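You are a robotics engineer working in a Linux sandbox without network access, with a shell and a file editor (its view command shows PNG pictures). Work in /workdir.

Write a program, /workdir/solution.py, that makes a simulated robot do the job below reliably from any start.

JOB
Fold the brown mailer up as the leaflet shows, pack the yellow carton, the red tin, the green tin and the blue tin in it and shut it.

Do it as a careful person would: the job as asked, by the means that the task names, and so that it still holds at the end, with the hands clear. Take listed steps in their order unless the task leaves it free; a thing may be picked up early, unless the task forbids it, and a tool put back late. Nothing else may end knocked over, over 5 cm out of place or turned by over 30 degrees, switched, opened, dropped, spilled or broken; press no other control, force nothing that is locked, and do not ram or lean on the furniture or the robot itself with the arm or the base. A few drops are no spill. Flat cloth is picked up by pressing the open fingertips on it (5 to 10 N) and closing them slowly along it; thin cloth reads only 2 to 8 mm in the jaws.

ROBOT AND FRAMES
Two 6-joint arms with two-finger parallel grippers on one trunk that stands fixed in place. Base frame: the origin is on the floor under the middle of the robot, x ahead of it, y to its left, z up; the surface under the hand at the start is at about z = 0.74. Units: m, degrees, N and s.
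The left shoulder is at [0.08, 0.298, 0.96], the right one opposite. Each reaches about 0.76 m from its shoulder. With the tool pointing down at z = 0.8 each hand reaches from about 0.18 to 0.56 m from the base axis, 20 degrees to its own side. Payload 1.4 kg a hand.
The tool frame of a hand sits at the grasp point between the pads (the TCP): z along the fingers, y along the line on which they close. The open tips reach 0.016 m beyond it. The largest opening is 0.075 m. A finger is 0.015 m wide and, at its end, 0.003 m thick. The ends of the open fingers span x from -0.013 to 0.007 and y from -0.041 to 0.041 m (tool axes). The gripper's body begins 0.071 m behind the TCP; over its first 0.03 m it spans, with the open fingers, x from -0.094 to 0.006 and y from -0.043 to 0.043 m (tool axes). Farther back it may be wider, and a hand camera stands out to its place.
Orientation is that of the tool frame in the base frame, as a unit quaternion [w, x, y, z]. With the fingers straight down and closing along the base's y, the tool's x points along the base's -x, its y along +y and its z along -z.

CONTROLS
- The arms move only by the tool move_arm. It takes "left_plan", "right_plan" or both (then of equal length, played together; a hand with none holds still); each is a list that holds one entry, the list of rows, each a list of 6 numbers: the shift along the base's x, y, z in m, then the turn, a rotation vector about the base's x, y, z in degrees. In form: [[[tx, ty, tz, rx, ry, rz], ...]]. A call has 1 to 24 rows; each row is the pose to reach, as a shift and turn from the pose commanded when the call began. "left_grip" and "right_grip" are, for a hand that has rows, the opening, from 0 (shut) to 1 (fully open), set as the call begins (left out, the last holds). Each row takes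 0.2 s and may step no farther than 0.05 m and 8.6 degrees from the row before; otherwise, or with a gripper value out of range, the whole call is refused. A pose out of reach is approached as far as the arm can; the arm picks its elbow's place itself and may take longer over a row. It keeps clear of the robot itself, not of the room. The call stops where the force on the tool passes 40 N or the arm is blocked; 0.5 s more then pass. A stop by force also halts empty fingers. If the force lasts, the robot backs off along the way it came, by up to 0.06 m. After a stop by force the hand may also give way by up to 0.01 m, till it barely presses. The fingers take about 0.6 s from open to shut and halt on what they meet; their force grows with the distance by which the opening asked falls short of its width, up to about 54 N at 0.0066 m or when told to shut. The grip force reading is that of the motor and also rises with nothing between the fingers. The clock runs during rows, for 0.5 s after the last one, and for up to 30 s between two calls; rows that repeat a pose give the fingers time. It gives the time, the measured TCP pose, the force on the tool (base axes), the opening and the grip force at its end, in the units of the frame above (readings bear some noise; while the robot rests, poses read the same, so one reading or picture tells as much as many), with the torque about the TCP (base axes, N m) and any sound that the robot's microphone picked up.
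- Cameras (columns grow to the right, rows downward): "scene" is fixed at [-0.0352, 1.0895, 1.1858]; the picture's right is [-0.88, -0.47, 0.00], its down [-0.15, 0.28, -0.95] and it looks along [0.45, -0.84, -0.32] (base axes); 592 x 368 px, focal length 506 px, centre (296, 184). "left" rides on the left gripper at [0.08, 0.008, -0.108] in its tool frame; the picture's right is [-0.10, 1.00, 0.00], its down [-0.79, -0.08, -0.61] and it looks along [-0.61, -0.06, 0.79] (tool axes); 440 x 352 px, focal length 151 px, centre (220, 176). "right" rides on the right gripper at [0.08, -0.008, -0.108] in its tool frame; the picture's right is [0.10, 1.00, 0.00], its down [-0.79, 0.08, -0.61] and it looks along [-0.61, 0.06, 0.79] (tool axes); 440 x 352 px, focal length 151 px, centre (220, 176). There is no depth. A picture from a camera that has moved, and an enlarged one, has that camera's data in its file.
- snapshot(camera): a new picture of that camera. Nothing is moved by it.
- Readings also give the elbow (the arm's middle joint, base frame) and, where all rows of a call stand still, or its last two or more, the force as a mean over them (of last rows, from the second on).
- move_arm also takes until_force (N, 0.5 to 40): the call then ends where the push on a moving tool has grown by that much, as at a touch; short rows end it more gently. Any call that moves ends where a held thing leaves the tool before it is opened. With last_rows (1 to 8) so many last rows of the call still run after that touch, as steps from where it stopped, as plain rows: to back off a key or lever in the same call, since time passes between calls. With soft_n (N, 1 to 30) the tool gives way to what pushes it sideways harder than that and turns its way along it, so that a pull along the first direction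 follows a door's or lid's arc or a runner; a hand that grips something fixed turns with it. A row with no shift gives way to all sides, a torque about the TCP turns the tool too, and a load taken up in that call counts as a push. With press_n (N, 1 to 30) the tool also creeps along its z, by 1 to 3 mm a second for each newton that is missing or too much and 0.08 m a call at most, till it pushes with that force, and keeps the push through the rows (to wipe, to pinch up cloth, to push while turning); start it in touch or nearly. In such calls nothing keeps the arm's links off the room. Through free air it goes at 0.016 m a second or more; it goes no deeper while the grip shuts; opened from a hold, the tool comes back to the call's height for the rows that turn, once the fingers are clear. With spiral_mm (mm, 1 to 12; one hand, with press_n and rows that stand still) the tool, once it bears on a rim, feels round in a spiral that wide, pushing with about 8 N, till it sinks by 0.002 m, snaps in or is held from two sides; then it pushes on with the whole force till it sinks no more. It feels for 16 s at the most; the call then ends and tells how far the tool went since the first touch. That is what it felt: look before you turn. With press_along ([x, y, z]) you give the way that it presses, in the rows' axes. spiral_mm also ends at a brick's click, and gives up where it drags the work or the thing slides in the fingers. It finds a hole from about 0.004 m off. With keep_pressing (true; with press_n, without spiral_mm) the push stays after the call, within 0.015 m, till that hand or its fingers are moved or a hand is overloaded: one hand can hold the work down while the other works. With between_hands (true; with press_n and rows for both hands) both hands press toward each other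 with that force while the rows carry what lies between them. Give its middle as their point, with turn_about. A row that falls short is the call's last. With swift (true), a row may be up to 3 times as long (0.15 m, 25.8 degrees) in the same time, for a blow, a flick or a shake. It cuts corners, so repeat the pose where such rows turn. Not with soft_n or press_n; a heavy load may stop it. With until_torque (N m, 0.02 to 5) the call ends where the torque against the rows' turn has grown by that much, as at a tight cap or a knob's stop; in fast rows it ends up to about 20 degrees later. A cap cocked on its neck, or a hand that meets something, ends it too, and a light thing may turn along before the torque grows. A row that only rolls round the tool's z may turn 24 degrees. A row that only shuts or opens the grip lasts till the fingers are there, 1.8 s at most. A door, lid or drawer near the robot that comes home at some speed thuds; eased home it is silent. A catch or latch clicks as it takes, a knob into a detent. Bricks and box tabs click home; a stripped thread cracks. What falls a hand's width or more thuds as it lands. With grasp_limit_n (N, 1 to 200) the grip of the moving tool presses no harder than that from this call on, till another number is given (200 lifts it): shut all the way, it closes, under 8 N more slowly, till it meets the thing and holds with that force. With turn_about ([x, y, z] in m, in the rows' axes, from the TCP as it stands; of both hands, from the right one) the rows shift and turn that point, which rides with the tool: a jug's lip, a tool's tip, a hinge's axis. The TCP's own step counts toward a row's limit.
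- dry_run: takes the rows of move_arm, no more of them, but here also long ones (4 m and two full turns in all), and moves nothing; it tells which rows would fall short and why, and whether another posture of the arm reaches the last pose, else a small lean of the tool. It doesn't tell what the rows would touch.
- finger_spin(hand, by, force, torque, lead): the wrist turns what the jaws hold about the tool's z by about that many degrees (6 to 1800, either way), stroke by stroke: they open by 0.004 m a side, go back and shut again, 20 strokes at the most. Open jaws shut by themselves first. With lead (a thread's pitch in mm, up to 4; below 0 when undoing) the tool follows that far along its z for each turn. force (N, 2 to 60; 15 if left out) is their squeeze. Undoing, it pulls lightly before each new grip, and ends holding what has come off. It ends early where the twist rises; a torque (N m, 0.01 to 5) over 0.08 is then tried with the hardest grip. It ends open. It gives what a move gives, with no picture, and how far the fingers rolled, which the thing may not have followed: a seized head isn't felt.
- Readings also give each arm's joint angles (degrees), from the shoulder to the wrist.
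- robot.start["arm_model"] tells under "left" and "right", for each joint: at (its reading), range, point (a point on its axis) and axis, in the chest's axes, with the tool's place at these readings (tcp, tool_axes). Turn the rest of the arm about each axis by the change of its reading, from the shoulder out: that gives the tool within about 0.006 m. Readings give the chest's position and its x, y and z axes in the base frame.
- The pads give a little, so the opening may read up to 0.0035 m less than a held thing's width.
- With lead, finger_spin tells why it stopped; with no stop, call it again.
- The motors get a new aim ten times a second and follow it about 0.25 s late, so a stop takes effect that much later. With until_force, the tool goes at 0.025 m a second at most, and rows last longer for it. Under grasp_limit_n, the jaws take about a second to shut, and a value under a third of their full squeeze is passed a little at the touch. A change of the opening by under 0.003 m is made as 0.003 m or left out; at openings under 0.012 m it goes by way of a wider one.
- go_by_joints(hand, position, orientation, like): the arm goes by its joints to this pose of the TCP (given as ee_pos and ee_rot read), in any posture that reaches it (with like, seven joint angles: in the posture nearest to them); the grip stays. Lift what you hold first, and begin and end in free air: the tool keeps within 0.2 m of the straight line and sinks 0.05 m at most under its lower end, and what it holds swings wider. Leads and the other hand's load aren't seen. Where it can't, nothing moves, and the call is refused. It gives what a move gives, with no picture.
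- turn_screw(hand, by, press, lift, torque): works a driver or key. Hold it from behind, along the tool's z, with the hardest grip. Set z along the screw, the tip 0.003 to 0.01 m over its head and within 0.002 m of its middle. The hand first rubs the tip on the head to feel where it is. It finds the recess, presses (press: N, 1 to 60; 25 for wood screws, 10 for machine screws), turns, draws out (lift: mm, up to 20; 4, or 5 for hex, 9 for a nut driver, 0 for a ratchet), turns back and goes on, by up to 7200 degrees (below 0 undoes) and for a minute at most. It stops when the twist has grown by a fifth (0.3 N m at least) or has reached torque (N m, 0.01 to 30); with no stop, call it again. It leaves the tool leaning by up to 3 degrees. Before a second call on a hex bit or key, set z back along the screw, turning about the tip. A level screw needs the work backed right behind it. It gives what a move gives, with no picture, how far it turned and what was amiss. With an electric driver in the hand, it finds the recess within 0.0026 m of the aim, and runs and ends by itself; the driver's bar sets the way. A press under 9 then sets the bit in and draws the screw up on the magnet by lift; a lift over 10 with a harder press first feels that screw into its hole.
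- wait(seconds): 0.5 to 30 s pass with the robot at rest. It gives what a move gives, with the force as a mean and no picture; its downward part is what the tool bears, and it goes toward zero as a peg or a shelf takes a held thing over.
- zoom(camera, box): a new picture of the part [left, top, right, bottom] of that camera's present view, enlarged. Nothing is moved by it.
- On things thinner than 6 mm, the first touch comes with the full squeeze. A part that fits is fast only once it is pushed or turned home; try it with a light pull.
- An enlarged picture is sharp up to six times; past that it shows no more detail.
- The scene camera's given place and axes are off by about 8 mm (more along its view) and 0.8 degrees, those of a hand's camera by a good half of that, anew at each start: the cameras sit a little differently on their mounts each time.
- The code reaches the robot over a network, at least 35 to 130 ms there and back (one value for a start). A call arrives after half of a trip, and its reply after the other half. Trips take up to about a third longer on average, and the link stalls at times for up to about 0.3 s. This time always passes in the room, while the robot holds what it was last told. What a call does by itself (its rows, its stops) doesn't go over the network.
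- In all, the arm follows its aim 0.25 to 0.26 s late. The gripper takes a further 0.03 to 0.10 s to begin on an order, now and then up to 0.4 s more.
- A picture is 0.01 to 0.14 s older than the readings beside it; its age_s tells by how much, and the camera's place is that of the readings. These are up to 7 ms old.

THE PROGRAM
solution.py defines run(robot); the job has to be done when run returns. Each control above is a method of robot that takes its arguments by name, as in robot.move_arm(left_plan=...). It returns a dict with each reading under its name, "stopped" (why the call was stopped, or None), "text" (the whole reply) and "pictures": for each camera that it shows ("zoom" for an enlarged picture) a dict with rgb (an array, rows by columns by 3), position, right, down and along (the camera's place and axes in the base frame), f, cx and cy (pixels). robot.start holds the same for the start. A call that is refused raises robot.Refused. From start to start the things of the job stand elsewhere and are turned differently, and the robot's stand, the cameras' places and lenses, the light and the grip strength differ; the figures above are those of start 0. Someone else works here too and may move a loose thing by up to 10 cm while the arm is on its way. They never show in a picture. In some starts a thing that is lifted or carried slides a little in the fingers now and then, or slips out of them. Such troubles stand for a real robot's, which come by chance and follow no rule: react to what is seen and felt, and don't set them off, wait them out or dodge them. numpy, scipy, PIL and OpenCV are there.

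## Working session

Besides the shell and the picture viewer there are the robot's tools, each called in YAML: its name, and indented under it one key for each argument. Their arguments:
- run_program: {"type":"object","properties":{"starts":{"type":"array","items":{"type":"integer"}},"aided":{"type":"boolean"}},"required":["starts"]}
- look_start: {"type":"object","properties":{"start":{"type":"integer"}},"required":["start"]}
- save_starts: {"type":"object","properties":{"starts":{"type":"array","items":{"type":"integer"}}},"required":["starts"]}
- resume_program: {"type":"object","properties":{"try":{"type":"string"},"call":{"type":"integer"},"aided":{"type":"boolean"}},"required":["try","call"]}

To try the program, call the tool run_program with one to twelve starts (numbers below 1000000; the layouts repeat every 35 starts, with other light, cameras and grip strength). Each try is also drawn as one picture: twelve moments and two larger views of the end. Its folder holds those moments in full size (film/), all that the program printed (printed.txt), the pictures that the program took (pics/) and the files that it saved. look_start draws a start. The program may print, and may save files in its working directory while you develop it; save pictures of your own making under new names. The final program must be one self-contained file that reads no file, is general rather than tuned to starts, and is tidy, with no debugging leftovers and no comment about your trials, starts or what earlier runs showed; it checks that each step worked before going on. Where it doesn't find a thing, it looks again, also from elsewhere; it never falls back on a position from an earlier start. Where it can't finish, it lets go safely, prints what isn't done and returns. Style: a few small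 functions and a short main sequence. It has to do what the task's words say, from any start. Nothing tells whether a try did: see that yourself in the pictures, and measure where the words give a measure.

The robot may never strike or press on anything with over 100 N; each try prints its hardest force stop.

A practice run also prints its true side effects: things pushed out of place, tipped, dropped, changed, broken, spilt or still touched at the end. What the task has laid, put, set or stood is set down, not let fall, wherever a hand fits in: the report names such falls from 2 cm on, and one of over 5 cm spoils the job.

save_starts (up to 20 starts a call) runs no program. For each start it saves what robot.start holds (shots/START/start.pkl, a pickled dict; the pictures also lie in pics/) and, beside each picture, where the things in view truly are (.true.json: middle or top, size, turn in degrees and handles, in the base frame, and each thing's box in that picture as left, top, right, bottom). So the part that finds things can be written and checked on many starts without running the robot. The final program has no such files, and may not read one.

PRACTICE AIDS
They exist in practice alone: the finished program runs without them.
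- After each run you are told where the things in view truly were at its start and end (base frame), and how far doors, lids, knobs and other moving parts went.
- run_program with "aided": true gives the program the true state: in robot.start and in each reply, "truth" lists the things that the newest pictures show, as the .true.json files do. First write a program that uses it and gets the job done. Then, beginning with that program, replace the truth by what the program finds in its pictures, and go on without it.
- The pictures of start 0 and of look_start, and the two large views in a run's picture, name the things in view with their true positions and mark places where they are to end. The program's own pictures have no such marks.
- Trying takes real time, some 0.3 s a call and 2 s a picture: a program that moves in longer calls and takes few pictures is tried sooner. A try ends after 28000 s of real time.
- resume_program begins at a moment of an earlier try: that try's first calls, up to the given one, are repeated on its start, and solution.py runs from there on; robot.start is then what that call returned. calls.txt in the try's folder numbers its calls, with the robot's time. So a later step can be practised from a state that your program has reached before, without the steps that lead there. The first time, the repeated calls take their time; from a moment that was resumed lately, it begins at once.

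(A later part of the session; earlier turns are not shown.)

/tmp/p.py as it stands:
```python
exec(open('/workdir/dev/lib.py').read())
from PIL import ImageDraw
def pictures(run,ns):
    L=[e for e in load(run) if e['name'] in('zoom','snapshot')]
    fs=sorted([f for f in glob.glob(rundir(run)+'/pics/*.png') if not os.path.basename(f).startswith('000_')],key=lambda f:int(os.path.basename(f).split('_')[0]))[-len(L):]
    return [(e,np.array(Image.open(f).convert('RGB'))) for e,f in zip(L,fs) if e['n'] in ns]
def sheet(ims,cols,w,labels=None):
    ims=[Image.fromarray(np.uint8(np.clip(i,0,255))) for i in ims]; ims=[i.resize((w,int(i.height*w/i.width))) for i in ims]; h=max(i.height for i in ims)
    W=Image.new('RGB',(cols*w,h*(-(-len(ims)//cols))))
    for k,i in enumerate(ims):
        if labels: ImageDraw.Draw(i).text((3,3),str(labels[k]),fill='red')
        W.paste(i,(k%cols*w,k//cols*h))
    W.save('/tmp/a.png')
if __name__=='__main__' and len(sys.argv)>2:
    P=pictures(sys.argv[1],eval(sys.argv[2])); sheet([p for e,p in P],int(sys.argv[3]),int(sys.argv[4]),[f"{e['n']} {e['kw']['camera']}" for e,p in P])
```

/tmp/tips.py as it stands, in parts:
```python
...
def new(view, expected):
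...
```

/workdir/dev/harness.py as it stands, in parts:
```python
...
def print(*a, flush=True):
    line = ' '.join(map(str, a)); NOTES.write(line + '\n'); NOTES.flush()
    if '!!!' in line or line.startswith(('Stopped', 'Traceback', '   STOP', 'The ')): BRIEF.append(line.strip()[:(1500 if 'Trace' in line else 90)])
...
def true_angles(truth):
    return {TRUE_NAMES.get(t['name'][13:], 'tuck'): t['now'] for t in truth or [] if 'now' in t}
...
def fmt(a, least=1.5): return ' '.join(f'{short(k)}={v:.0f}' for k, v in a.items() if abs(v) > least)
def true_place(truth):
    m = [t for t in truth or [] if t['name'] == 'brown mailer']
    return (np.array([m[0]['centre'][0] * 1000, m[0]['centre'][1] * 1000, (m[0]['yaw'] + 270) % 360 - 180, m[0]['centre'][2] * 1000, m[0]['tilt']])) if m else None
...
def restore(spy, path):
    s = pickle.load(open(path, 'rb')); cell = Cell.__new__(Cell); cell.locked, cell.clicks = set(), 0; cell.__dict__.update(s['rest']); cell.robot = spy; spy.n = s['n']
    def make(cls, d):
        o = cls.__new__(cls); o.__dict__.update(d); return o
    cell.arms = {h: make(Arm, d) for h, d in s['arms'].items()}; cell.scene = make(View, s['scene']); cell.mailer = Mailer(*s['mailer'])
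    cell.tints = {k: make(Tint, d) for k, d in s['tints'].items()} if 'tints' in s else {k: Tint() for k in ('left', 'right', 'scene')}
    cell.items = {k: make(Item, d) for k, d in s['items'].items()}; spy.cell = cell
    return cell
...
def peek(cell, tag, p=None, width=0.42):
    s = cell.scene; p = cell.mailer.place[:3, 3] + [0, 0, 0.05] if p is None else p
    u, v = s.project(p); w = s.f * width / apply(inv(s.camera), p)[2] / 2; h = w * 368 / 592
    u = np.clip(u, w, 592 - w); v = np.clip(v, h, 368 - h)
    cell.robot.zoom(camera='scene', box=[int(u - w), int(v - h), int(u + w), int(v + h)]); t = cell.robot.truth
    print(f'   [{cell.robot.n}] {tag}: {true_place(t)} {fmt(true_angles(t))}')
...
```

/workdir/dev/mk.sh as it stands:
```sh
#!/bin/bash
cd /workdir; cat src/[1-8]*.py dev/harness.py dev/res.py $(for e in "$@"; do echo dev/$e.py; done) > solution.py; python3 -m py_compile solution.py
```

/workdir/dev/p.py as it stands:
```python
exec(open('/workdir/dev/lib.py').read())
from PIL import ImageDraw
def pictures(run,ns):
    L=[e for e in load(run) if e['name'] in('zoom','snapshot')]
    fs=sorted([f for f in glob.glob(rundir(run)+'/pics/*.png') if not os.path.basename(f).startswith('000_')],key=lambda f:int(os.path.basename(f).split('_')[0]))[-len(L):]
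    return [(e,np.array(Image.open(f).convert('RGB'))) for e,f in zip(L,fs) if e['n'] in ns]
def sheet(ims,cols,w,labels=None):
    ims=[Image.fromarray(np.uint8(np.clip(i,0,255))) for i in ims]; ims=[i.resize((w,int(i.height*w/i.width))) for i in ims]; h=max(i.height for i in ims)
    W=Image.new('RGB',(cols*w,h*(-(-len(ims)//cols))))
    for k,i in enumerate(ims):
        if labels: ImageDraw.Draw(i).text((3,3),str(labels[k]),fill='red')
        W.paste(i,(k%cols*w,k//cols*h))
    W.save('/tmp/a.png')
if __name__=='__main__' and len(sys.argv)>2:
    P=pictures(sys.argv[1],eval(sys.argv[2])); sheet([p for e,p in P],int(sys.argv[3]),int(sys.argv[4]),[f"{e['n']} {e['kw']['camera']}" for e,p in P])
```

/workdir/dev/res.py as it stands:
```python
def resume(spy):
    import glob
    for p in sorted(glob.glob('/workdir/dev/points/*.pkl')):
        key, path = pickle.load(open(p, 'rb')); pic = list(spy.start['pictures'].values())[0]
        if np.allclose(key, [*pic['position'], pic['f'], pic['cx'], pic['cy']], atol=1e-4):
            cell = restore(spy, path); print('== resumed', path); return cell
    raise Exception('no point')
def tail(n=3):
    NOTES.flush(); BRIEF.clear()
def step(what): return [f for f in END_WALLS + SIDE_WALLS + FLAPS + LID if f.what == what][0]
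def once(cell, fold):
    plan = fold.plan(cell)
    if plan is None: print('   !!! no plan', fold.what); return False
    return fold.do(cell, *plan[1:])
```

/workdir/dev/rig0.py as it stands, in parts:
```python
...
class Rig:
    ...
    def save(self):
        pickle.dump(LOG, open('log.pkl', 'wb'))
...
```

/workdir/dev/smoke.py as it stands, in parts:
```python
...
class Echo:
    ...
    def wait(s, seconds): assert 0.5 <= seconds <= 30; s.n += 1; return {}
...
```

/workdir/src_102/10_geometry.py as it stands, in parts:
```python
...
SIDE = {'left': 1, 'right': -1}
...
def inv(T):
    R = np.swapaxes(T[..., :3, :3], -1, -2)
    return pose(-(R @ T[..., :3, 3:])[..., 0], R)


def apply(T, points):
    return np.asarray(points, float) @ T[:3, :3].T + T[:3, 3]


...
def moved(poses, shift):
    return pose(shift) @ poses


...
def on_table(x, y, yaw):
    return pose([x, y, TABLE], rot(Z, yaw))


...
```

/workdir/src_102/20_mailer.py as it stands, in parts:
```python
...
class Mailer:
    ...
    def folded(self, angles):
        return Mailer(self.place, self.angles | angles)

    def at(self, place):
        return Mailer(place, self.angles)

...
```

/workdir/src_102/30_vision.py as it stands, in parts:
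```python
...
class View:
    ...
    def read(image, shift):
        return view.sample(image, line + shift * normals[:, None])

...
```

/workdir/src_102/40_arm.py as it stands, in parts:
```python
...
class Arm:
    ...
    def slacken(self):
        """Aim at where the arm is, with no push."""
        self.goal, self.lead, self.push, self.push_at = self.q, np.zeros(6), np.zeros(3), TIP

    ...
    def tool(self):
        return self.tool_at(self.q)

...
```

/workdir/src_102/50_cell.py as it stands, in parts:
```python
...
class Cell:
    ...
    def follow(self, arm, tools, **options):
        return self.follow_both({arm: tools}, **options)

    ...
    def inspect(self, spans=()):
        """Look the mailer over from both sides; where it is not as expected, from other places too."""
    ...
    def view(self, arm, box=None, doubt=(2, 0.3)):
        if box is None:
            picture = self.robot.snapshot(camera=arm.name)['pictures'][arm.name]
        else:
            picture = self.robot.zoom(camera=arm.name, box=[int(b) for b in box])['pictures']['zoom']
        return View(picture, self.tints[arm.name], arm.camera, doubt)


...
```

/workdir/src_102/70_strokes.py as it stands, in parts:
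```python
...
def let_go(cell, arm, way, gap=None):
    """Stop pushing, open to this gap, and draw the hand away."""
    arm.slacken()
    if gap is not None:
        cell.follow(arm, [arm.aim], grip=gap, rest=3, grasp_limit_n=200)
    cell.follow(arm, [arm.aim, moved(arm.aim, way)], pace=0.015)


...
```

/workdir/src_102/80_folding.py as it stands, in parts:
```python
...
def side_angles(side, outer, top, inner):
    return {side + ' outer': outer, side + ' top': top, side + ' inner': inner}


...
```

```bash
cd /workdir; awk '($1>=978 && $1<=1000) || ($1>=1224 && $1<=1236)' runs/103_start26/trace.txt | cut -c1-170; sed -n '1,12p' runs/103_start26/notes.txt | cut -c1-250;  grep -n -A18 "== 969" runs/103_start26/notes.txt | cut -c1-200; python3 dev/p.py 103_start26 "989 991 993 995 1234 1236 1238 1240" 4 400
```

```text
978 l n4 tip[-1.  30.1  7.2] miss[-0.9  0.1  0.8] F[-3.1  3.1  6.6] gap 45.3 lead[ 0.   0.4 -0.6  0.5  0.2 -0.1] press_down<take<do
979 l n2 tip[-0.2 31.3  5.9] miss[-0.1  1.2 -1.5] F[-0.4 -0.3 10.9] gap 45.0 lead[ 0.   0.4 -0.6  0.5  0.2 -0.1] press_down<take<do
980 l n2 tip[-1.7 31.8  3.5] miss[-1.5  1.8 -2.3] F[-4.3  4.  20.5] gap 45.0 lead[ 0.   0.4 -0.6  0.5  0.2 -0.1] press_down<take<do
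981 l n2 tip[-4.5 35.  -0.6] miss[-4.2  5.1 -6.3] F[-3.6  3.4 26.6] gap 45.0 lead[ 0.   0.4 -0.6  0.5  0.2 -0.1] press_down<take<do
982 r n17 tip[ -24.9 -243.7   34. ] miss[-0.5 -1.  -1.4] F[-2.8  3.9  1.5] gap 0.0 lead[0. 0. 0. 0. 0. 0.] travel<approach<raise_side
983 r n4 tip[ -26.1 -242.2   16. ] miss[-0.9  1.   2.5] F[-2.4  3.   1.8] gap 0.0 lead[0. 0. 0. 0. 0. 0.] approach<raise_side<do
984 r n2 tip[ -24.6 -243.5   14. ] miss[ 0.4 -0.3  0.5] F[-3.7  2.9  1.8] gap 0.0 lead[-0.1  0.   0.2 -0.8 -0.1 -0.1] settle<approach<raise_side
985 r n7 tip[ -24.7 -223.6    8. ] miss[ 0.2 -0.5  2.5] F[ 2.7 -4.4 -1.1] gap 0.0 lead[-0.1  0.   0.2 -0.8 -0.1 -0.1] raise_side<do<attempt
986 r n5 tip[ -24.4 -205.6   26.5] miss[ 0.5 -1.7 -2. ] F[ 2.5 -4.1 -3.1] gap 0.0 lead[-0.1  0.   0.2 -0.8 -0.1 -0.1] shove<raise_side<do
988 r n4 tip[ -26.3 -192.    48.7] miss[-1.3  0.1 -0.5] F[ 3.6 -3.9 -3.1] gap 0.0 lead[ 0.1 -0.4  0.6 -0.7 -0.1 -0. ] shove<raise_side<do
990 r n5 tip[ -24.9 -174.7   70.6] miss[-0.   0.6  0.3] F[ 3.5 -3.6 -3. ] gap 0.0 lead[ 0.2 -0.4  0.3 -0.6 -0.1  0.2] shove<raise_side<do
992 r n6 tip[ -24.3 -149.6   96.1] miss[ 0.8 -0.1  0.4] F[ 3.3 -4.  -1.1] gap 0.0 lead[ 0.3 -0.1 -0.2 -0.2  0.3  0.3] shove<raise_side<do
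994 r n7 tip[ -24.1 -110.6  111.8] miss[1.  2.  0.4] F[ 3.8 -2.4  0. ] gap 0.0 lead[ 0.3 -0.5  0.4 -0.8  0.4  0.6] shove<raise_side<do
996 r n14 tip[ -24.8 -178.8   39.4] miss[-0.  -3.1 -0.2] F[-3.1  3.9  1.1] gap 0.0 lead[-0.  -0.3  0.2 -0.4  0.6 -0.1] shove<raise_side<do
998 r n7 tip[ -25.4 -143.7   72.2] miss[-0.2  1.3  0.4] F[ 2.2 -2.3 -2. ] gap 0.0 lead[ 0.1  0.2  0.1  0.2 -0.3 -0.7] shove<raise_side<do
1000 r n6 tip[ -24.6 -114.2   81.5] miss[ 0.3  0.2 -0.5] F[ 3.3 -1.8 -1.6] gap 0.0 lead[ 0.2 -0.5  0.5 -0.7  0.5  0.3] shove<raise_side<do
1224 l n2 tip[-21.3  31.6   4.6] miss[-1.2  1.5 -1.4] F[ 0.2 -1.   7.6] gap 75.0 lead[-0.2  0.3 -0.5  0.2  0.1  0. ] press_down<take<do
1225 l n2 tip[-22.   32.1   3.3] miss[-1.9  1.9 -1.2] F[-1.  -1.1 14.4] gap 75.0 lead[-0.2  0.3 -0.5  0.2  0.1  0. ] press_down<take<do
1226 l n2 tip[-23.   33.    1.9] miss[-2.9  2.8 -2.7] F[-0.7 -1.  21.8] gap 75.0 lead[-0.2  0.3 -0.5  0.2  0.1  0. ] press_down<take<do
1227 r n15 tip[ -25.8 -248.1   37.7] miss[-0.8 -1.8  2.3] F[-1.9  1.8  2.8] gap 0.0 lead[0. 0. 0. 0. 0. 0.] travel<approach<raise_side
1228 r n4 tip[ -25.3 -246.9   15. ] miss[-0.3 -1.7  1.5] F[-1.   0.1  1. ] gap 0.0 lead[0. 0. 0. 0. 0. 0.] approach<raise_side<do
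1229 r n2 tip[ -24.8 -244.8   13.2] miss[ 0.2  0.4 -0.2] F[ 0.3 -1.   1.9] gap 0.0 lead[ 0.3  0.1  0.2 -0.5 -0.1  0.2] settle<approach<raise_side
1230 r n7 tip[ -26.7 -224.2    3.9] miss[-1.7  1.  -1.5] F[ 2.7 -2.9 -2.6] gap 0.0 lead[ 0.3  0.1  0.2 -0.5 -0.1  0.2] raise_side<do<attempt
1231 r n5 tip[ -26.5 -203.9   26.6] miss[-1.3  0.1 -1.8] F[ 3.1 -3.5 -2.3] gap 0.0 lead[ 0.3  0.1  0.2 -0.5 -0.1  0.2] shove<raise_side<do
1233 r n4 tip[ -25.4 -192.7   46.5] miss[-0.4 -0.7 -2.7] F[ 3.3 -3.2 -3.4] gap 0.0 lead[ 0.   0.1 -0.  -0.2 -0.8 -0. ] shove<raise_side<do
1235 r n5 tip[ -23.8 -176.    70.7] miss[ 1.1 -0.6  0.4] F[ 0.3 -1.9 -2.8] gap 0.0 lead[ 0.  -0.  -0.2  0.4 -1.2  0. ] shove<raise_side<do
   eye left 25 None
   eye left 28 [-7.   1.   6.5]
   eye left 31 [-7.1  1.   6.5]
   eye right 53 None
   eye right 56 [-2.1  2.1  5.7]
   eye right 59 [-2.1  2.1  5.8]
   learnt 18 61 [287.1  -0.5 -39.9] 
     [ 2.   0.1  0.8 -2.1 -0.2 -2.1 -5.   1.4 -0.2  0.4 -0.9 -0.5 -6.3  0.4  6.1 -0.5 -0.5  0.1] [-7.1  1.   6.5] 
     [-1.5 -0.3  0.   7.4  0.3 -0.   5.  -1.4 -7.6  0.4  0.1 -0.4 -0.9  2.1  5.3  0.5  0.2 -0. ] [-2.1  2.1  5.8]
== 62 calibrated leaflet [527.6 102.6  -2. ] table [ 85. 745.]  (real 65, waited 47)
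   [69] located yellow carton [ 397.6 -336.2  125.4] err [-26.4 -16.2] z 0.751 tilt 0 red tin [319.5 255.8  -0. ] err [-1.5 -7.2] z 0.750 tilt 0 green tin [472.  253.7  -8.7] err [ -3.  -13.3] z 0.750 tilt 0 blue tin [ 190.5 -325.8    2.4] err [-26.5
   [74] inspect<find_things [286.8  -1.8 -39.6] err [-12.2  -9.8  -2.6] n825 s0.003 
148:== 969 raise the right side right -4/-0  (real 1146, waited 939)
149-   [975] approach<take [ 384.7 -187.1   -3.1] err [-19.3 -13.1  -2.1] n584 s0.011 RFE=81(92)
150-   [987] peek raise_side: [ 406. -176.   -1.  741.    0.] RI=14 LI=90 RT=-2 LO=90 LFE=90 LBE=90 front=88 LT=90 back=88
151-   [989] peek raise_side: [ 406. -176.   -1.  741.    0.] RI=14 LI=90 LO=90 RT=-2 LFE=90 LBE=90 front=88 LT=90 back=88
152-   [991] peek raise_side: [ 406. -176.   -1.  741.    0.] LI=90 LO=90 LFE=90 LBE=90 front=88 LT=90 RI=14 back=88 RT=-2
153-   [993] peek raise_side: [ 406. -176.   -1.  741.    0.] LI=90 LO=90 LFE=90 LBE=90 front=88 LT=90 back=88 RFE=91 RW=-2 RT=-2
154-   [995] peek raise_side: [ 406. -176.   -1.  741.    0.] LI=90 LO=90 LFE=90 LBE=90 front=88 LT=90 back=88 RFE=91 RW=-2 RBE=93
155-   [997] peek raise_side: [ 406. -176.   -1.  741.    0.] RI=14 RT=-2 LI=90 LO=90 LFE=90 LBE=90 front=88 LT=90 back=88
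156-   [999] peek raise_side: [ 406. -176.   -1.  741.    0.] LI=90 LO=90 LFE=90 RFE=91 LBE=90 front=88 LT=90 back=88 RT=-2
157-   [1001] peek raise_side: [ 406. -176.   -1.  741.    0.] LI=90 LO=90 RFE=91 LFE=90 LBE=90 front=88 LT=90 back=88 RBE=93
158-   [1003] peek raise_side: [ 406. -176.   -1.  741.    0.] LI=90 RFE=91 LO=90 LFE=90 LBE=90 front=88 LT=90 back=88 RBE=93
159-   [1005] peek raise_side: [ 406. -176.   -1.  741.    0.] LI=90 RFE=91 LO=90 LFE=90 LBE=90 front=88 LT=90 back=88 RBE=93
160-   [1007] peek raise_side: [ 406. -176.   -1.  741.    0.] RFE=91 LI=90 LO=90 LFE=90 LBE=90 front=88 LT=90 back=88 RBE=93
161-   [1009] peek raise_side: [ 406. -176.   -1.  741.    0.] RFE=91 LI=90 LO=90 LFE=90 LBE=90 front=88 LT=90 back=88 RBE=93
162-   [1011] peek raise_side: [ 406. -176.   -1.  741.    0.] RFE=91 LI=90 LO=90 LFE=90 LBE=90 front=88 LT=90 RBE=93 back=88
163-   [1019] inspect<do [ 384.  -182.7   -2.5] err [-19.  -12.7  -2.5] n805 s0.003 LW=-2(0) RW=-4(-2) RO=-2 RT=-5(-2) RI=21(14)
164-   !!! NOT DONE raise the right side 1019
165-   !!! attempt failed raise the right side 969 1019 True [ 390. -190.    1.] [ 384.  -182.7   -2.5]
166-== 1019 turn in the right back ear right 8/3  (real 1192, waited 981)Traceback (most recent call last):
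  File "/workdir/dev/p.py", line 15, in <module>
    P=pictures(sys.argv[1],eval(sys.argv[2])); sheet([p for e,p in P],int(sys.argv[3]),int(sys.argv[4]),[f"{e['n']} {e['kw']['camera']}" for e,p in P])
                           ~~~~^^^^^^^^^^^^^
  File "<string>", line 1
    989 991 993 995 1234 1236 1238 1240
        ^^^
SyntaxError: invalid syntax
```

```bash
cd /workdir; python3 - <<'E'
from PIL import Image, ImageDraw
d='runs/102_start28/pics/'
fs=['721_left','722_right','760_left','761_right','765_left','766_right','813_left','814_right','818_left','819_right','1283_left','1284_right']
W=Image.new('RGB',(3*540,4*400),'white')
for i,f in enumerate(fs):
    im=Image.open(d+f+'.png').convert('RGB').crop((85,0,355,200)).resize((540,400),Image.LANCZOS)
    ImageDraw.Draw(im).text((4,4),f,fill='red'); W.paste(im,(i%3*540,i//3*400))
W.save('/tmp/a.png')
E
awk '$1>=709 && $1<=756' runs/102_start28/calls.txt | awk '{printf "%s:%s ", $1,$2}'; echo; cat runs/102_start28/calls.txt | grep -v -E "^[0-9]+ [0-9.]+ s (move_arm|zoom|snapshot|wait)$" | head
```

```text
709:1380.1 710:1381.9 711:1383.0 712:1384.4 713:1385.4 714:1386.4 715:1387.5 716:1391.5 717:1392.9 718:1394.0 719:1395.0 720:1397.4 721:1398.7 722:1399.7 723:1401.2 724:1402.2 725:1403.3 726:1404.3 727:1405.4 728:1406.8 729:1408.7 730:1410.3 731:1411.9 732:1413.4 733:1415.4 734:1417.0 735:1418.2 736:1419.3 737:1420.3 738:1421.5 739:1422.6 740:1423.6 741:1424.6 742:1425.8 743:1427.5 744:1428.7 745:1429.7 746:1431.0 747:1432.0 748:1433.0 749:1434.0 750:1435.3 751:1437.3 752:1441.5 753:1445.8 754:1445.9 755:1446.1 756:1446.2 
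```

View /tmp/a.png

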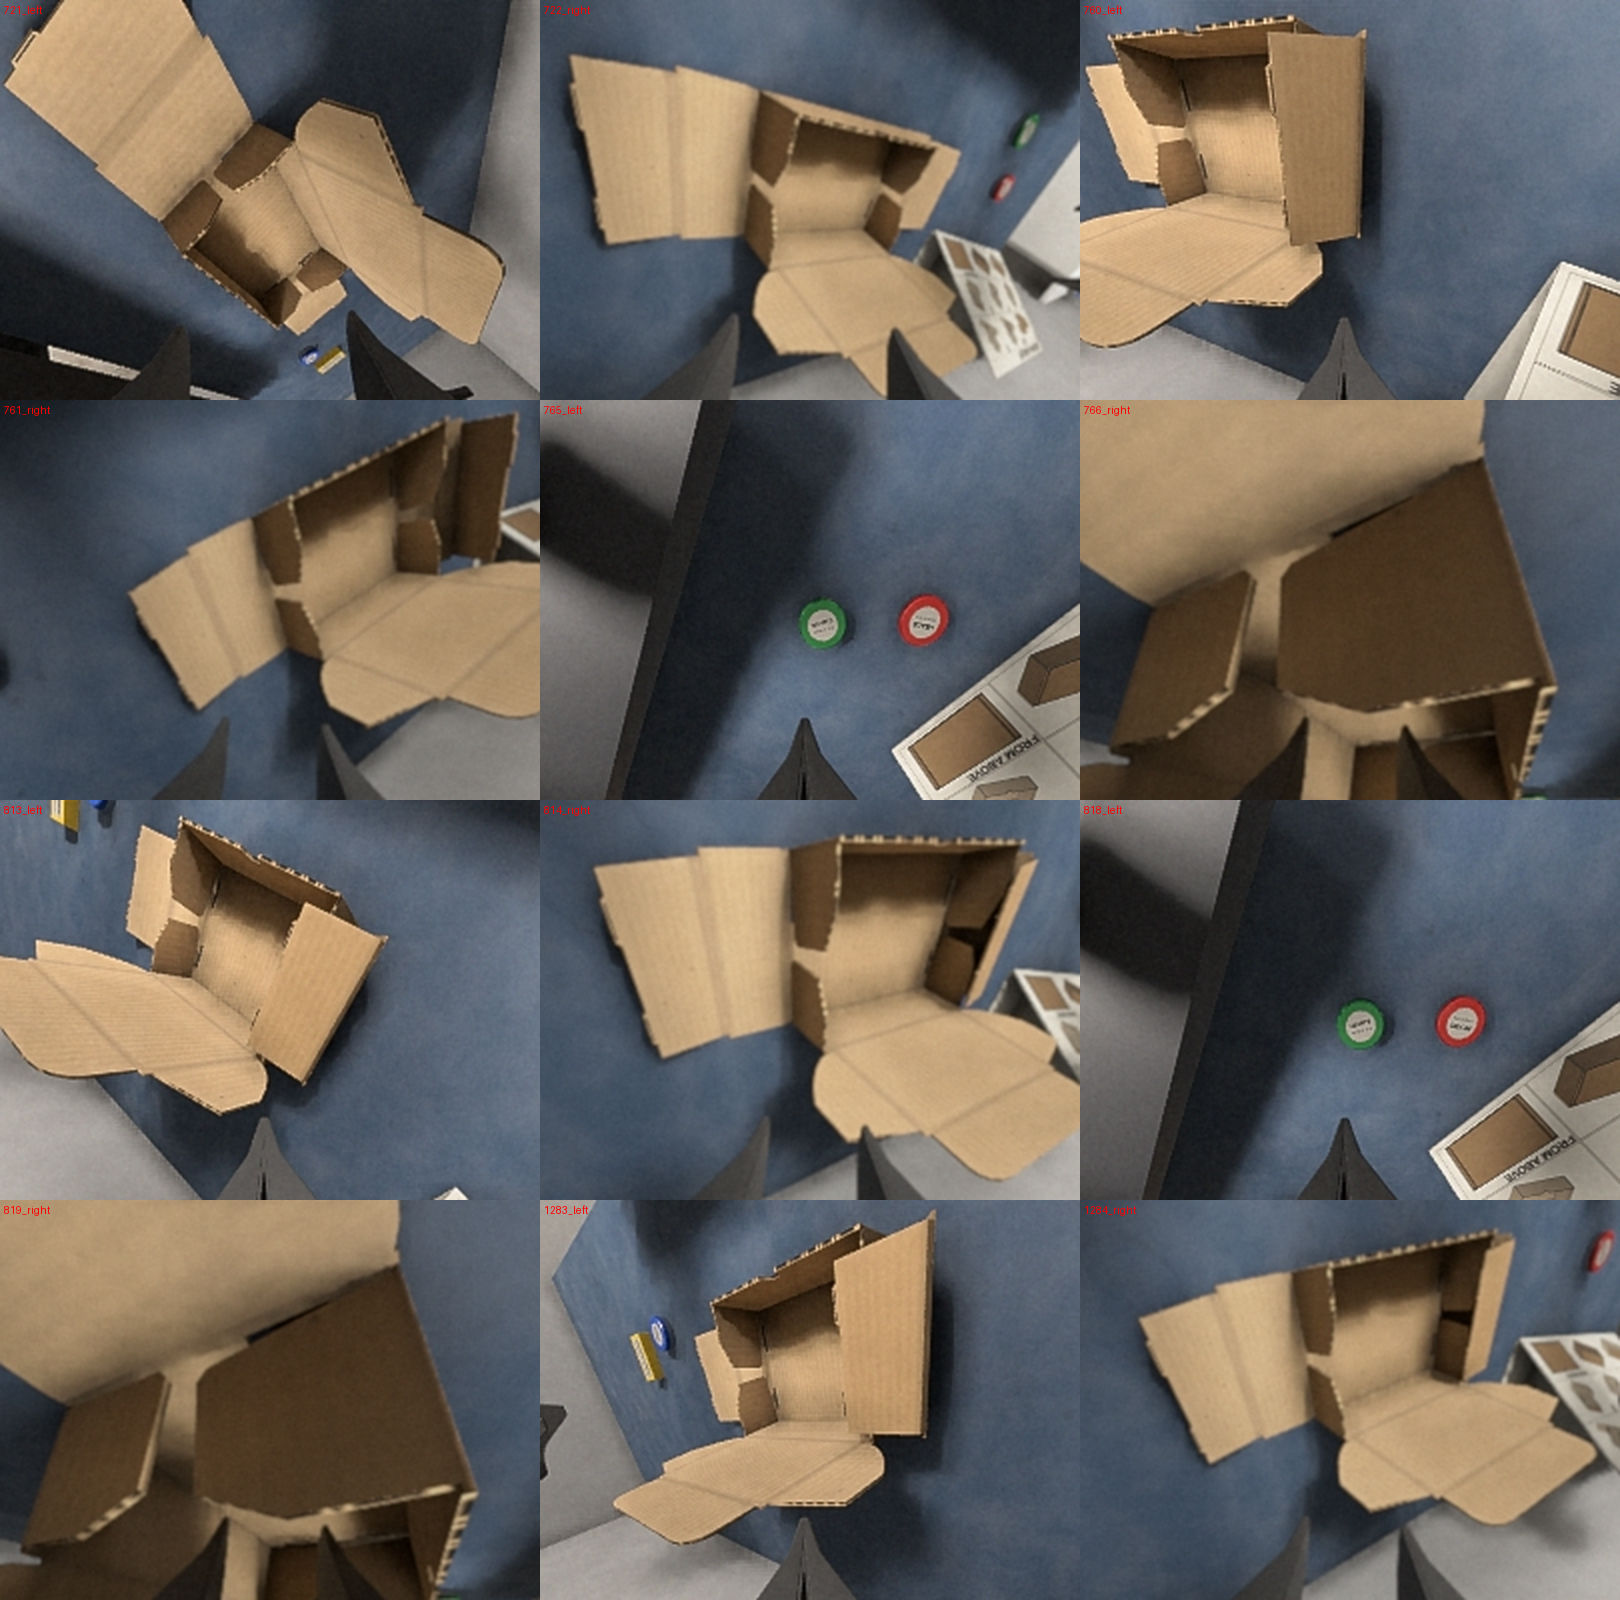

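```bash
cd /workdir; python3 - <<'E'
def load(d):
    L=[l.split() for l in open(f'runs/{d}/calls.txt')]
    return {int(l[0]):(float(l[1]),l[3]) for l in L}
A=load('103_start28'); T={int(l.split()[0]):l for l in open('runs/103_start28/trace.txt')}
for n in range(791,832):
    if A[n][1]=='move_arm': print(n, f'{A[n][0]-A[n-1][0]:.1f}', T[n].split()[1], T[n].split()[2], T[n].split('gap')[1].split()[0], T[n].split()[-1].split('<do')[0], end=' | ')
print()
B=load('102_start28')
zs=[n for n in B if B[n][1]=='zoom' and n>700]
for a,b in zip(zs,zs[1:]):
    if b-a>30: print(a, ' '.join(f'{B[n][0]-B[n-1][0]:.1f}' for n in range(a+1,b-2)))
E
```

```text
792 1.9 r n4 45.0 approach<take | 793 1.0 r n2 45.0 settle<approach<take | 794 1.0 r n2 45.0 settle<approach<take | 795 1.4 r n4 45.0 press_down<take | 796 1.1 r n2 45.0 press_down<take | 797 1.0 r n2 45.0 press_down<take | 798 1.0 r n2 45.0 press_down<take | 799 4.3 l n18 74.7 travel<approach<roll_side | 800 1.4 l n4 74.7 approach<roll_side | 801 1.0 l n2 74.7 settle<approach<roll_side | 802 1.1 l n2 74.7 settle<approach<roll_side | 803 2.2 l n8 68.8 shove<roll_side | 805 1.2 l n3 60.1 shove<roll_side | 807 1.0 l n2 60.1 shove<roll_side | 809 1.2 l n2 55.5 shove<roll_side | 811 1.0 l n2 47.4 shove<roll_side | 813 1.1 l n2 41.8 shove<roll_side | 815 1.0 l n2 34.4 shove<roll_side | 817 1.0 l n2 26.7 shove<roll_side | 819 2.3 l n5 9.0 squeeze_side<roll_side | 821 1.8 l n6 8.4 squeeze_side<roll_side | 823 2.2 l n5 8.7 squeeze_side<roll_side | 825 1.6 l n5 8.4 squeeze_side<roll_side | 827 1.5 l n4 30.4 let_go<roll_side | 828 2.0 l n7 30.4 let_go<roll_side | 830 1.7 l n5 0.0 roll_side | 831 1.2 l n3 0.0 roll_side | 
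709 1.8 1.1 1.4 1.0 1.0 1.1 4.0 1.4 1.1 1.0 2.4 1.3 1.0 1.5 1.0 1.1 1.0 1.1 1.4 1.9 1.6 1.6 1.5 2.0 1.6 1.2 1.1 1.0 1.2 1.1 1.0 1.0 1.2 1.7 1.2 1.0 1.3 1.0 1.0 1.0 1.3 2.0 4.2 4.3
761 1.9 1.4 1.0 1.1 1.0 4.0 1.5 1.0 1.0 1.0 2.5 1.2 1.0 1.6 1.0 1.0 1.1 1.2 1.6 1.8 1.7 1.6 1.4 2.0 1.7 1.2 1.0 1.2 1.1 1.0 1.0 1.3 1.6 1.2 1.0 1.1 1.2 1.2 1.1 1.0 1.0 1.2 2.1 4.7 4.8
814 1.8 1.0 1.5 1.0 1.0 1.0 4.5 1.4 1.1 1.0 2.4 1.2 1.1 1.2 1.0 1.2 1.1 1.0 1.6 1.8 1.7 1.6 1.4 2.1 1.6 1.2 1.1 1.0 1.0 1.2 1.1 1.0 1.0 1.2 1.7 1.2 1.0 1.3 1.0 1.0 1.0 1.3 1.0 1.6 1.4 1.7 3.6 5.8
870 1.8 1.0 1.0 1.5 1.0 1.0 1.0 4.1 1.4 1.0 1.1 1.0 2.6 1.3 1.0 1.5 1.0 1.7 1.3 1.3 1.0 1.1 1.6 2.0 2.1 1.8 2.9 1.6 1.5 2.0 1.6 1.3 1.0 1.0 1.2 1.1 1.2 1.0 1.3 1.6 1.2 1.0 1.1 1.0 1.2 1.1 1.0 1.0 1.3 2.1 4.1 5.3 1.0
962 1.9 1.0 1.0 1.4 1.1 1.0 1.0 4.3 1.4 1.1 1.0 1.6 1.2 1.1 1.0 1.0 1.1 1.0 1.0 1.6 1.9 2.0 1.8 2.2 1.6 1.4 2.1 1.6 1.2 1.0 1.1 1.2 1.0 1.0 1.1 1.2 1.6 1.3 1.0 1.0 1.3 1.0 1.0 1.1 1.3 2.2 4.0 4.9
1018 1.8 1.0 1.1 1.0 1.4 1.0 1.1 1.0 4.1 1.4 1.0 1.0 1.5 1.2 1.0 1.0 1.1 1.0 1.7 1.2 0.9 1.1 2.0 1.9 1.6 1.6 1.4 2.1 1.6 1.2 1.1 1.2 1.0 1.0 1.1 1.2 1.6 1.3 1.0 1.2 1.0 1.1 1.0 1.2 2.2 4.1 5.4
1109 1.8 1.0 1.1 1.4 1.0 1.0 1.1 4.8 1.4 1.1 1.0 1.4 1.3 1.0 1.0 1.0 1.3 1.0 1.1 1.7 1.8 2.0 1.9 1.6 1.6 1.4 2.1 1.6 1.2 1.0 1.3 1.0 1.0 1.1 1.2 1.6 1.2 1.1 1.0 1.0 1.2 1.1 1.0 1.0 1.2 2.1 5.7 1.4 4.9
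1167 1.8 1.0 1.1 1.0 1.4 1.0 1.1 1.0 4.3 1.4 1.0 1.1 1.8 1.2 1.0 1.1 1.0 1.0 1.0 1.1 1.5 1.8 2.2 1.6 1.4 2.0 1.7 1.2 1.0 1.1 1.2 1.0 1.0 1.1 1.2 1.6 1.3 1.0 1.0 1.0 1.3 1.0 1.0 1.1 1.2 2.0 4.3 5.6
```

```bash
cd /workdir; ls runs/103_start28/state_* | tail -8; cat > dev/e2.py <<'E'
def take_over(spy):
    cell = restore(spy, '/workdir/runs/103_start28/state_786.pkl')
    r = spy.wait(seconds=0.5)
    for a in cell.arms.values():
        a.read(r); a.command = a.reading; a.slacken()
        print(a.name, 'gap', a.gap * 1000, 'F', a.force, 'grip', r[a.name + '_gripper_force'])
    peek(cell, 'at resume', width=0.3)
    t = true_place(spy.truth); cell.mailer = cell.mailer.at(on_table(t[0] / 1000 + ERR[0], t[1] / 1000 + ERR[1], t[2] + ERR[2]))
    for h in SIDE:
        cell.view(cell.arms[h]); print(h, fmt(true_angles(spy.truth)), 'tip', apply(inv(cell.mailer.place), cell.arms[h].tip) * 1000, 'z', cell.arms[h].tool[:3, 2] * 100, 'x', cell.arms[h].tool[:3, 0] * 100)
    return cell
def free_hands(cell):
    L, R = cell.arms['left'], cell.arms['right']
    let_go(cell, L, 0.08 * Z, 0.03); peek(cell, 'left off')
    let_go(cell, R, -0.08 * R.tool[:3, 2]); peek(cell, 'right off')
    for a in (L, R):
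        cell.follow(a, [moved(a.aim, 0.05 * Z)])
        x, y, z, w = Rotation.from_matrix(a.reading[:3, :3]).as_quat(); goal = moved(a.reading, 0.01 * Z)
        a.read(cell.robot.go_by_joints(hand=a.name, position=goal[:3, 3].tolist(), orientation=[w, x, y, z])); a.command = goal; a.slacken()
    cell.mailer = cell.mailer.folded(side_angles('left', 52, 44, 65))
    cell.inspect({n: (20, 110) for n in side_angles('left', 0, 0, 0)})
def experiment(spy):
    cell = take_over(spy)
    free_hands(cell)
    once(cell, step('roll over the left side'))
E
grep -A1 "== 786" runs/103_start28/notes.txt | cut -c1-150
```

```text
runs/103_start28/state_713.pkl
runs/103_start28/state_735.pkl
runs/103_start28/state_786.pkl
runs/103_start28/state_858.pkl
runs/103_start28/state_889.pkl
runs/103_start28/state_89.pkl
runs/103_start28/state_921.pkl
runs/103_start28/state_972.pkl
== 786 roll over the left side left -1/5  (real 988, waited 777)
   [791] approach<take [ 390.2 -110.     0.3] err [-3.8 -6.  -0.7] n368 s0.002 
```

```bash
cd /workdir; echo "ERR = (-0.0038, -0.006, -0.7)" >> dev/e2.py; dev/mk.sh pk e2
```

```text
(no output)
```

resume_program:
  try: "102_start28"
  call: 729
  aided: true

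```text
start 28: the program ran to its end; ended at 1514 s after 85 calls; force stops 0; side effects: none; picture: runs/104_start28/film.png
truly, at the start (base frame, m): brown mailer middle [0.32, -0.071, 0.741], turned -62.0 degrees; yellow carton middle [0.304, -0.309, 0.751], turned -6.0 degrees; brown mailer inside top [0.324, -0.069, 0.743], turned -62.0 degrees; red tin middle [0.292, 0.203, 0.75], turned -132.0 degrees; green tin middle [0.288, 0.309, 0.75], turned 45.0 degrees; blue tin middle [0.324, -0.457, 0.75], turned 167.0 degrees; brown mailer left outer wall middle [0.256, 0.049, 0.741], turned to 0.0 degrees (shut 90.0, open 0.0); brown mailer left wall top middle [0.239, 0.08, 0.741], turned to 0.0 degrees (shut 90.0, open 0.0); brown mailer left inner wall middle [0.222, 0.111, 0.741], turned to 0.0 degrees (shut 90.0, open 0.0); brown mailer left back ear middle [0.343, 0.088, 0.741], turned to 0.0 degrees (shut 90.0, open 0.0); brown mailer left front ear middle [0.175, -0.003, 0.741], turned to -0.0 degrees (shut 90.0, open 0.0); brown mailer right front ear middle [0.297, -0.229, 0.741], turned to -0.0 degrees (shut 90.0, open 0.0); brown mailer back wall middle [0.405, -0.025, 0.741], turned to -0.0 degrees (shut 90.0, open 0.0); brown mailer front wall middle [0.236, -0.117, 0.741], turned to 0.0 degrees (shut 90.0, open 0.0); brown mailer right outer wall middle [0.385, -0.191, 0.741], turned to 0.0 degrees (shut 90.0, open 0.0); brown mailer right wall top middle [0.402, -0.222, 0.741], turned to 0.0 degrees (shut 90.0, open 0.0)
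truly, at the end (base frame, m): brown mailer middle [0.375, -0.115, 0.741], turned -90.0 degrees; yellow carton middle [0.349, -0.554, 0.751], turned 1.0 degrees; brown mailer inside top [0.379, -0.115, 0.743], turned -90.0 degrees; red tin middle [0.375, 0.364, 0.75], turned -160.0 degrees; green tin middle [0.288, 0.309, 0.75], turned 45.0 degrees; blue tin middle [0.324, -0.457, 0.75], turned 167.0 degrees; brown mailer left lid wing middle [0.453, 0.001, 0.869], turned to 0.0 degrees (shut 90.0, open 0.0); brown mailer right lid wing middle [0.453, -0.231, 0.869], turned to -1.5 degrees (shut 90.0, open 0.0); brown mailer left wall top middle [0.375, 0.029, 0.796], turned to 44.5 degrees (shut 90.0, open 0.0); brown mailer right inner wall middle [0.375, -0.321, 0.75], turned to 15.6 degrees (shut 90.0, open 0.0); brown mailer left inner wall middle [0.375, -0.003, 0.807], turned to 70.2 degrees (shut 90.0, open 0.0); brown mailer right wall top middle [0.375, -0.287, 0.742], turned to 0.0 degrees (shut 90.0, open 0.0); brown mailer right front ear middle [0.335, -0.218, 0.776], turned to 84.2 degrees (shut 90.0, open 0.0); brown mailer right back ear middle [0.413, -0.216, 0.775], turned to 87.6 degrees (shut 90.0, open 0.0); brown mailer left outer wall middle [0.375, 0.009, 0.767], turned to 51.4 degrees (shut 90.0, open 0.0); brown mailer left back ear middle [0.414, -0.015, 0.775], turned to 90.6 degrees (shut 90.0, open 0.0)
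truly, parts that move: brown mailer left outer wall turns from 90 (shut) to 0 (open) degrees: 0 at the start, -0.2 to 91.3 on the way, 51.4 at the end; brown mailer left wall top turns from 90 (shut) to 0 (open) degrees: 0 at the start, -1.7 to 77.6 on the way, 44.5 at the end; brown mailer left inner wall turns from 90 (shut) to 0 (open) degrees: 0 at the start, -0.1 to 120.8 on the way, 70.2 at the end; brown mailer left back ear turns from 90 (shut) to 0 (open) degrees: 0 at the start, -34.5 to 152.2 on the way, 90.6 at the end; brown mailer left front ear turns from 90 (shut) to 0 (open) degrees: -0 at the start, -51.4 to 154.5 on the way, 92.1 at the end; brown mailer right front ear turns from 90 (shut) to 0 (open) degrees: -0 at the start, -27.9 to 152.2 on the way, 84.2 at the end; brown mailer back wall turns from 90 (shut) to 0 (open) degrees: -0 at the start, -0.2 to 149.5 on the way, 84.2 at the end; brown mailer front wall turns from 90 (shut) to 0 (open) degrees: 0 at the start, 0 to 152.8 on the way, 82.2 at the end
!!! NOT DONE roll over the left side 871
end 871 real 698 cpu 7
```

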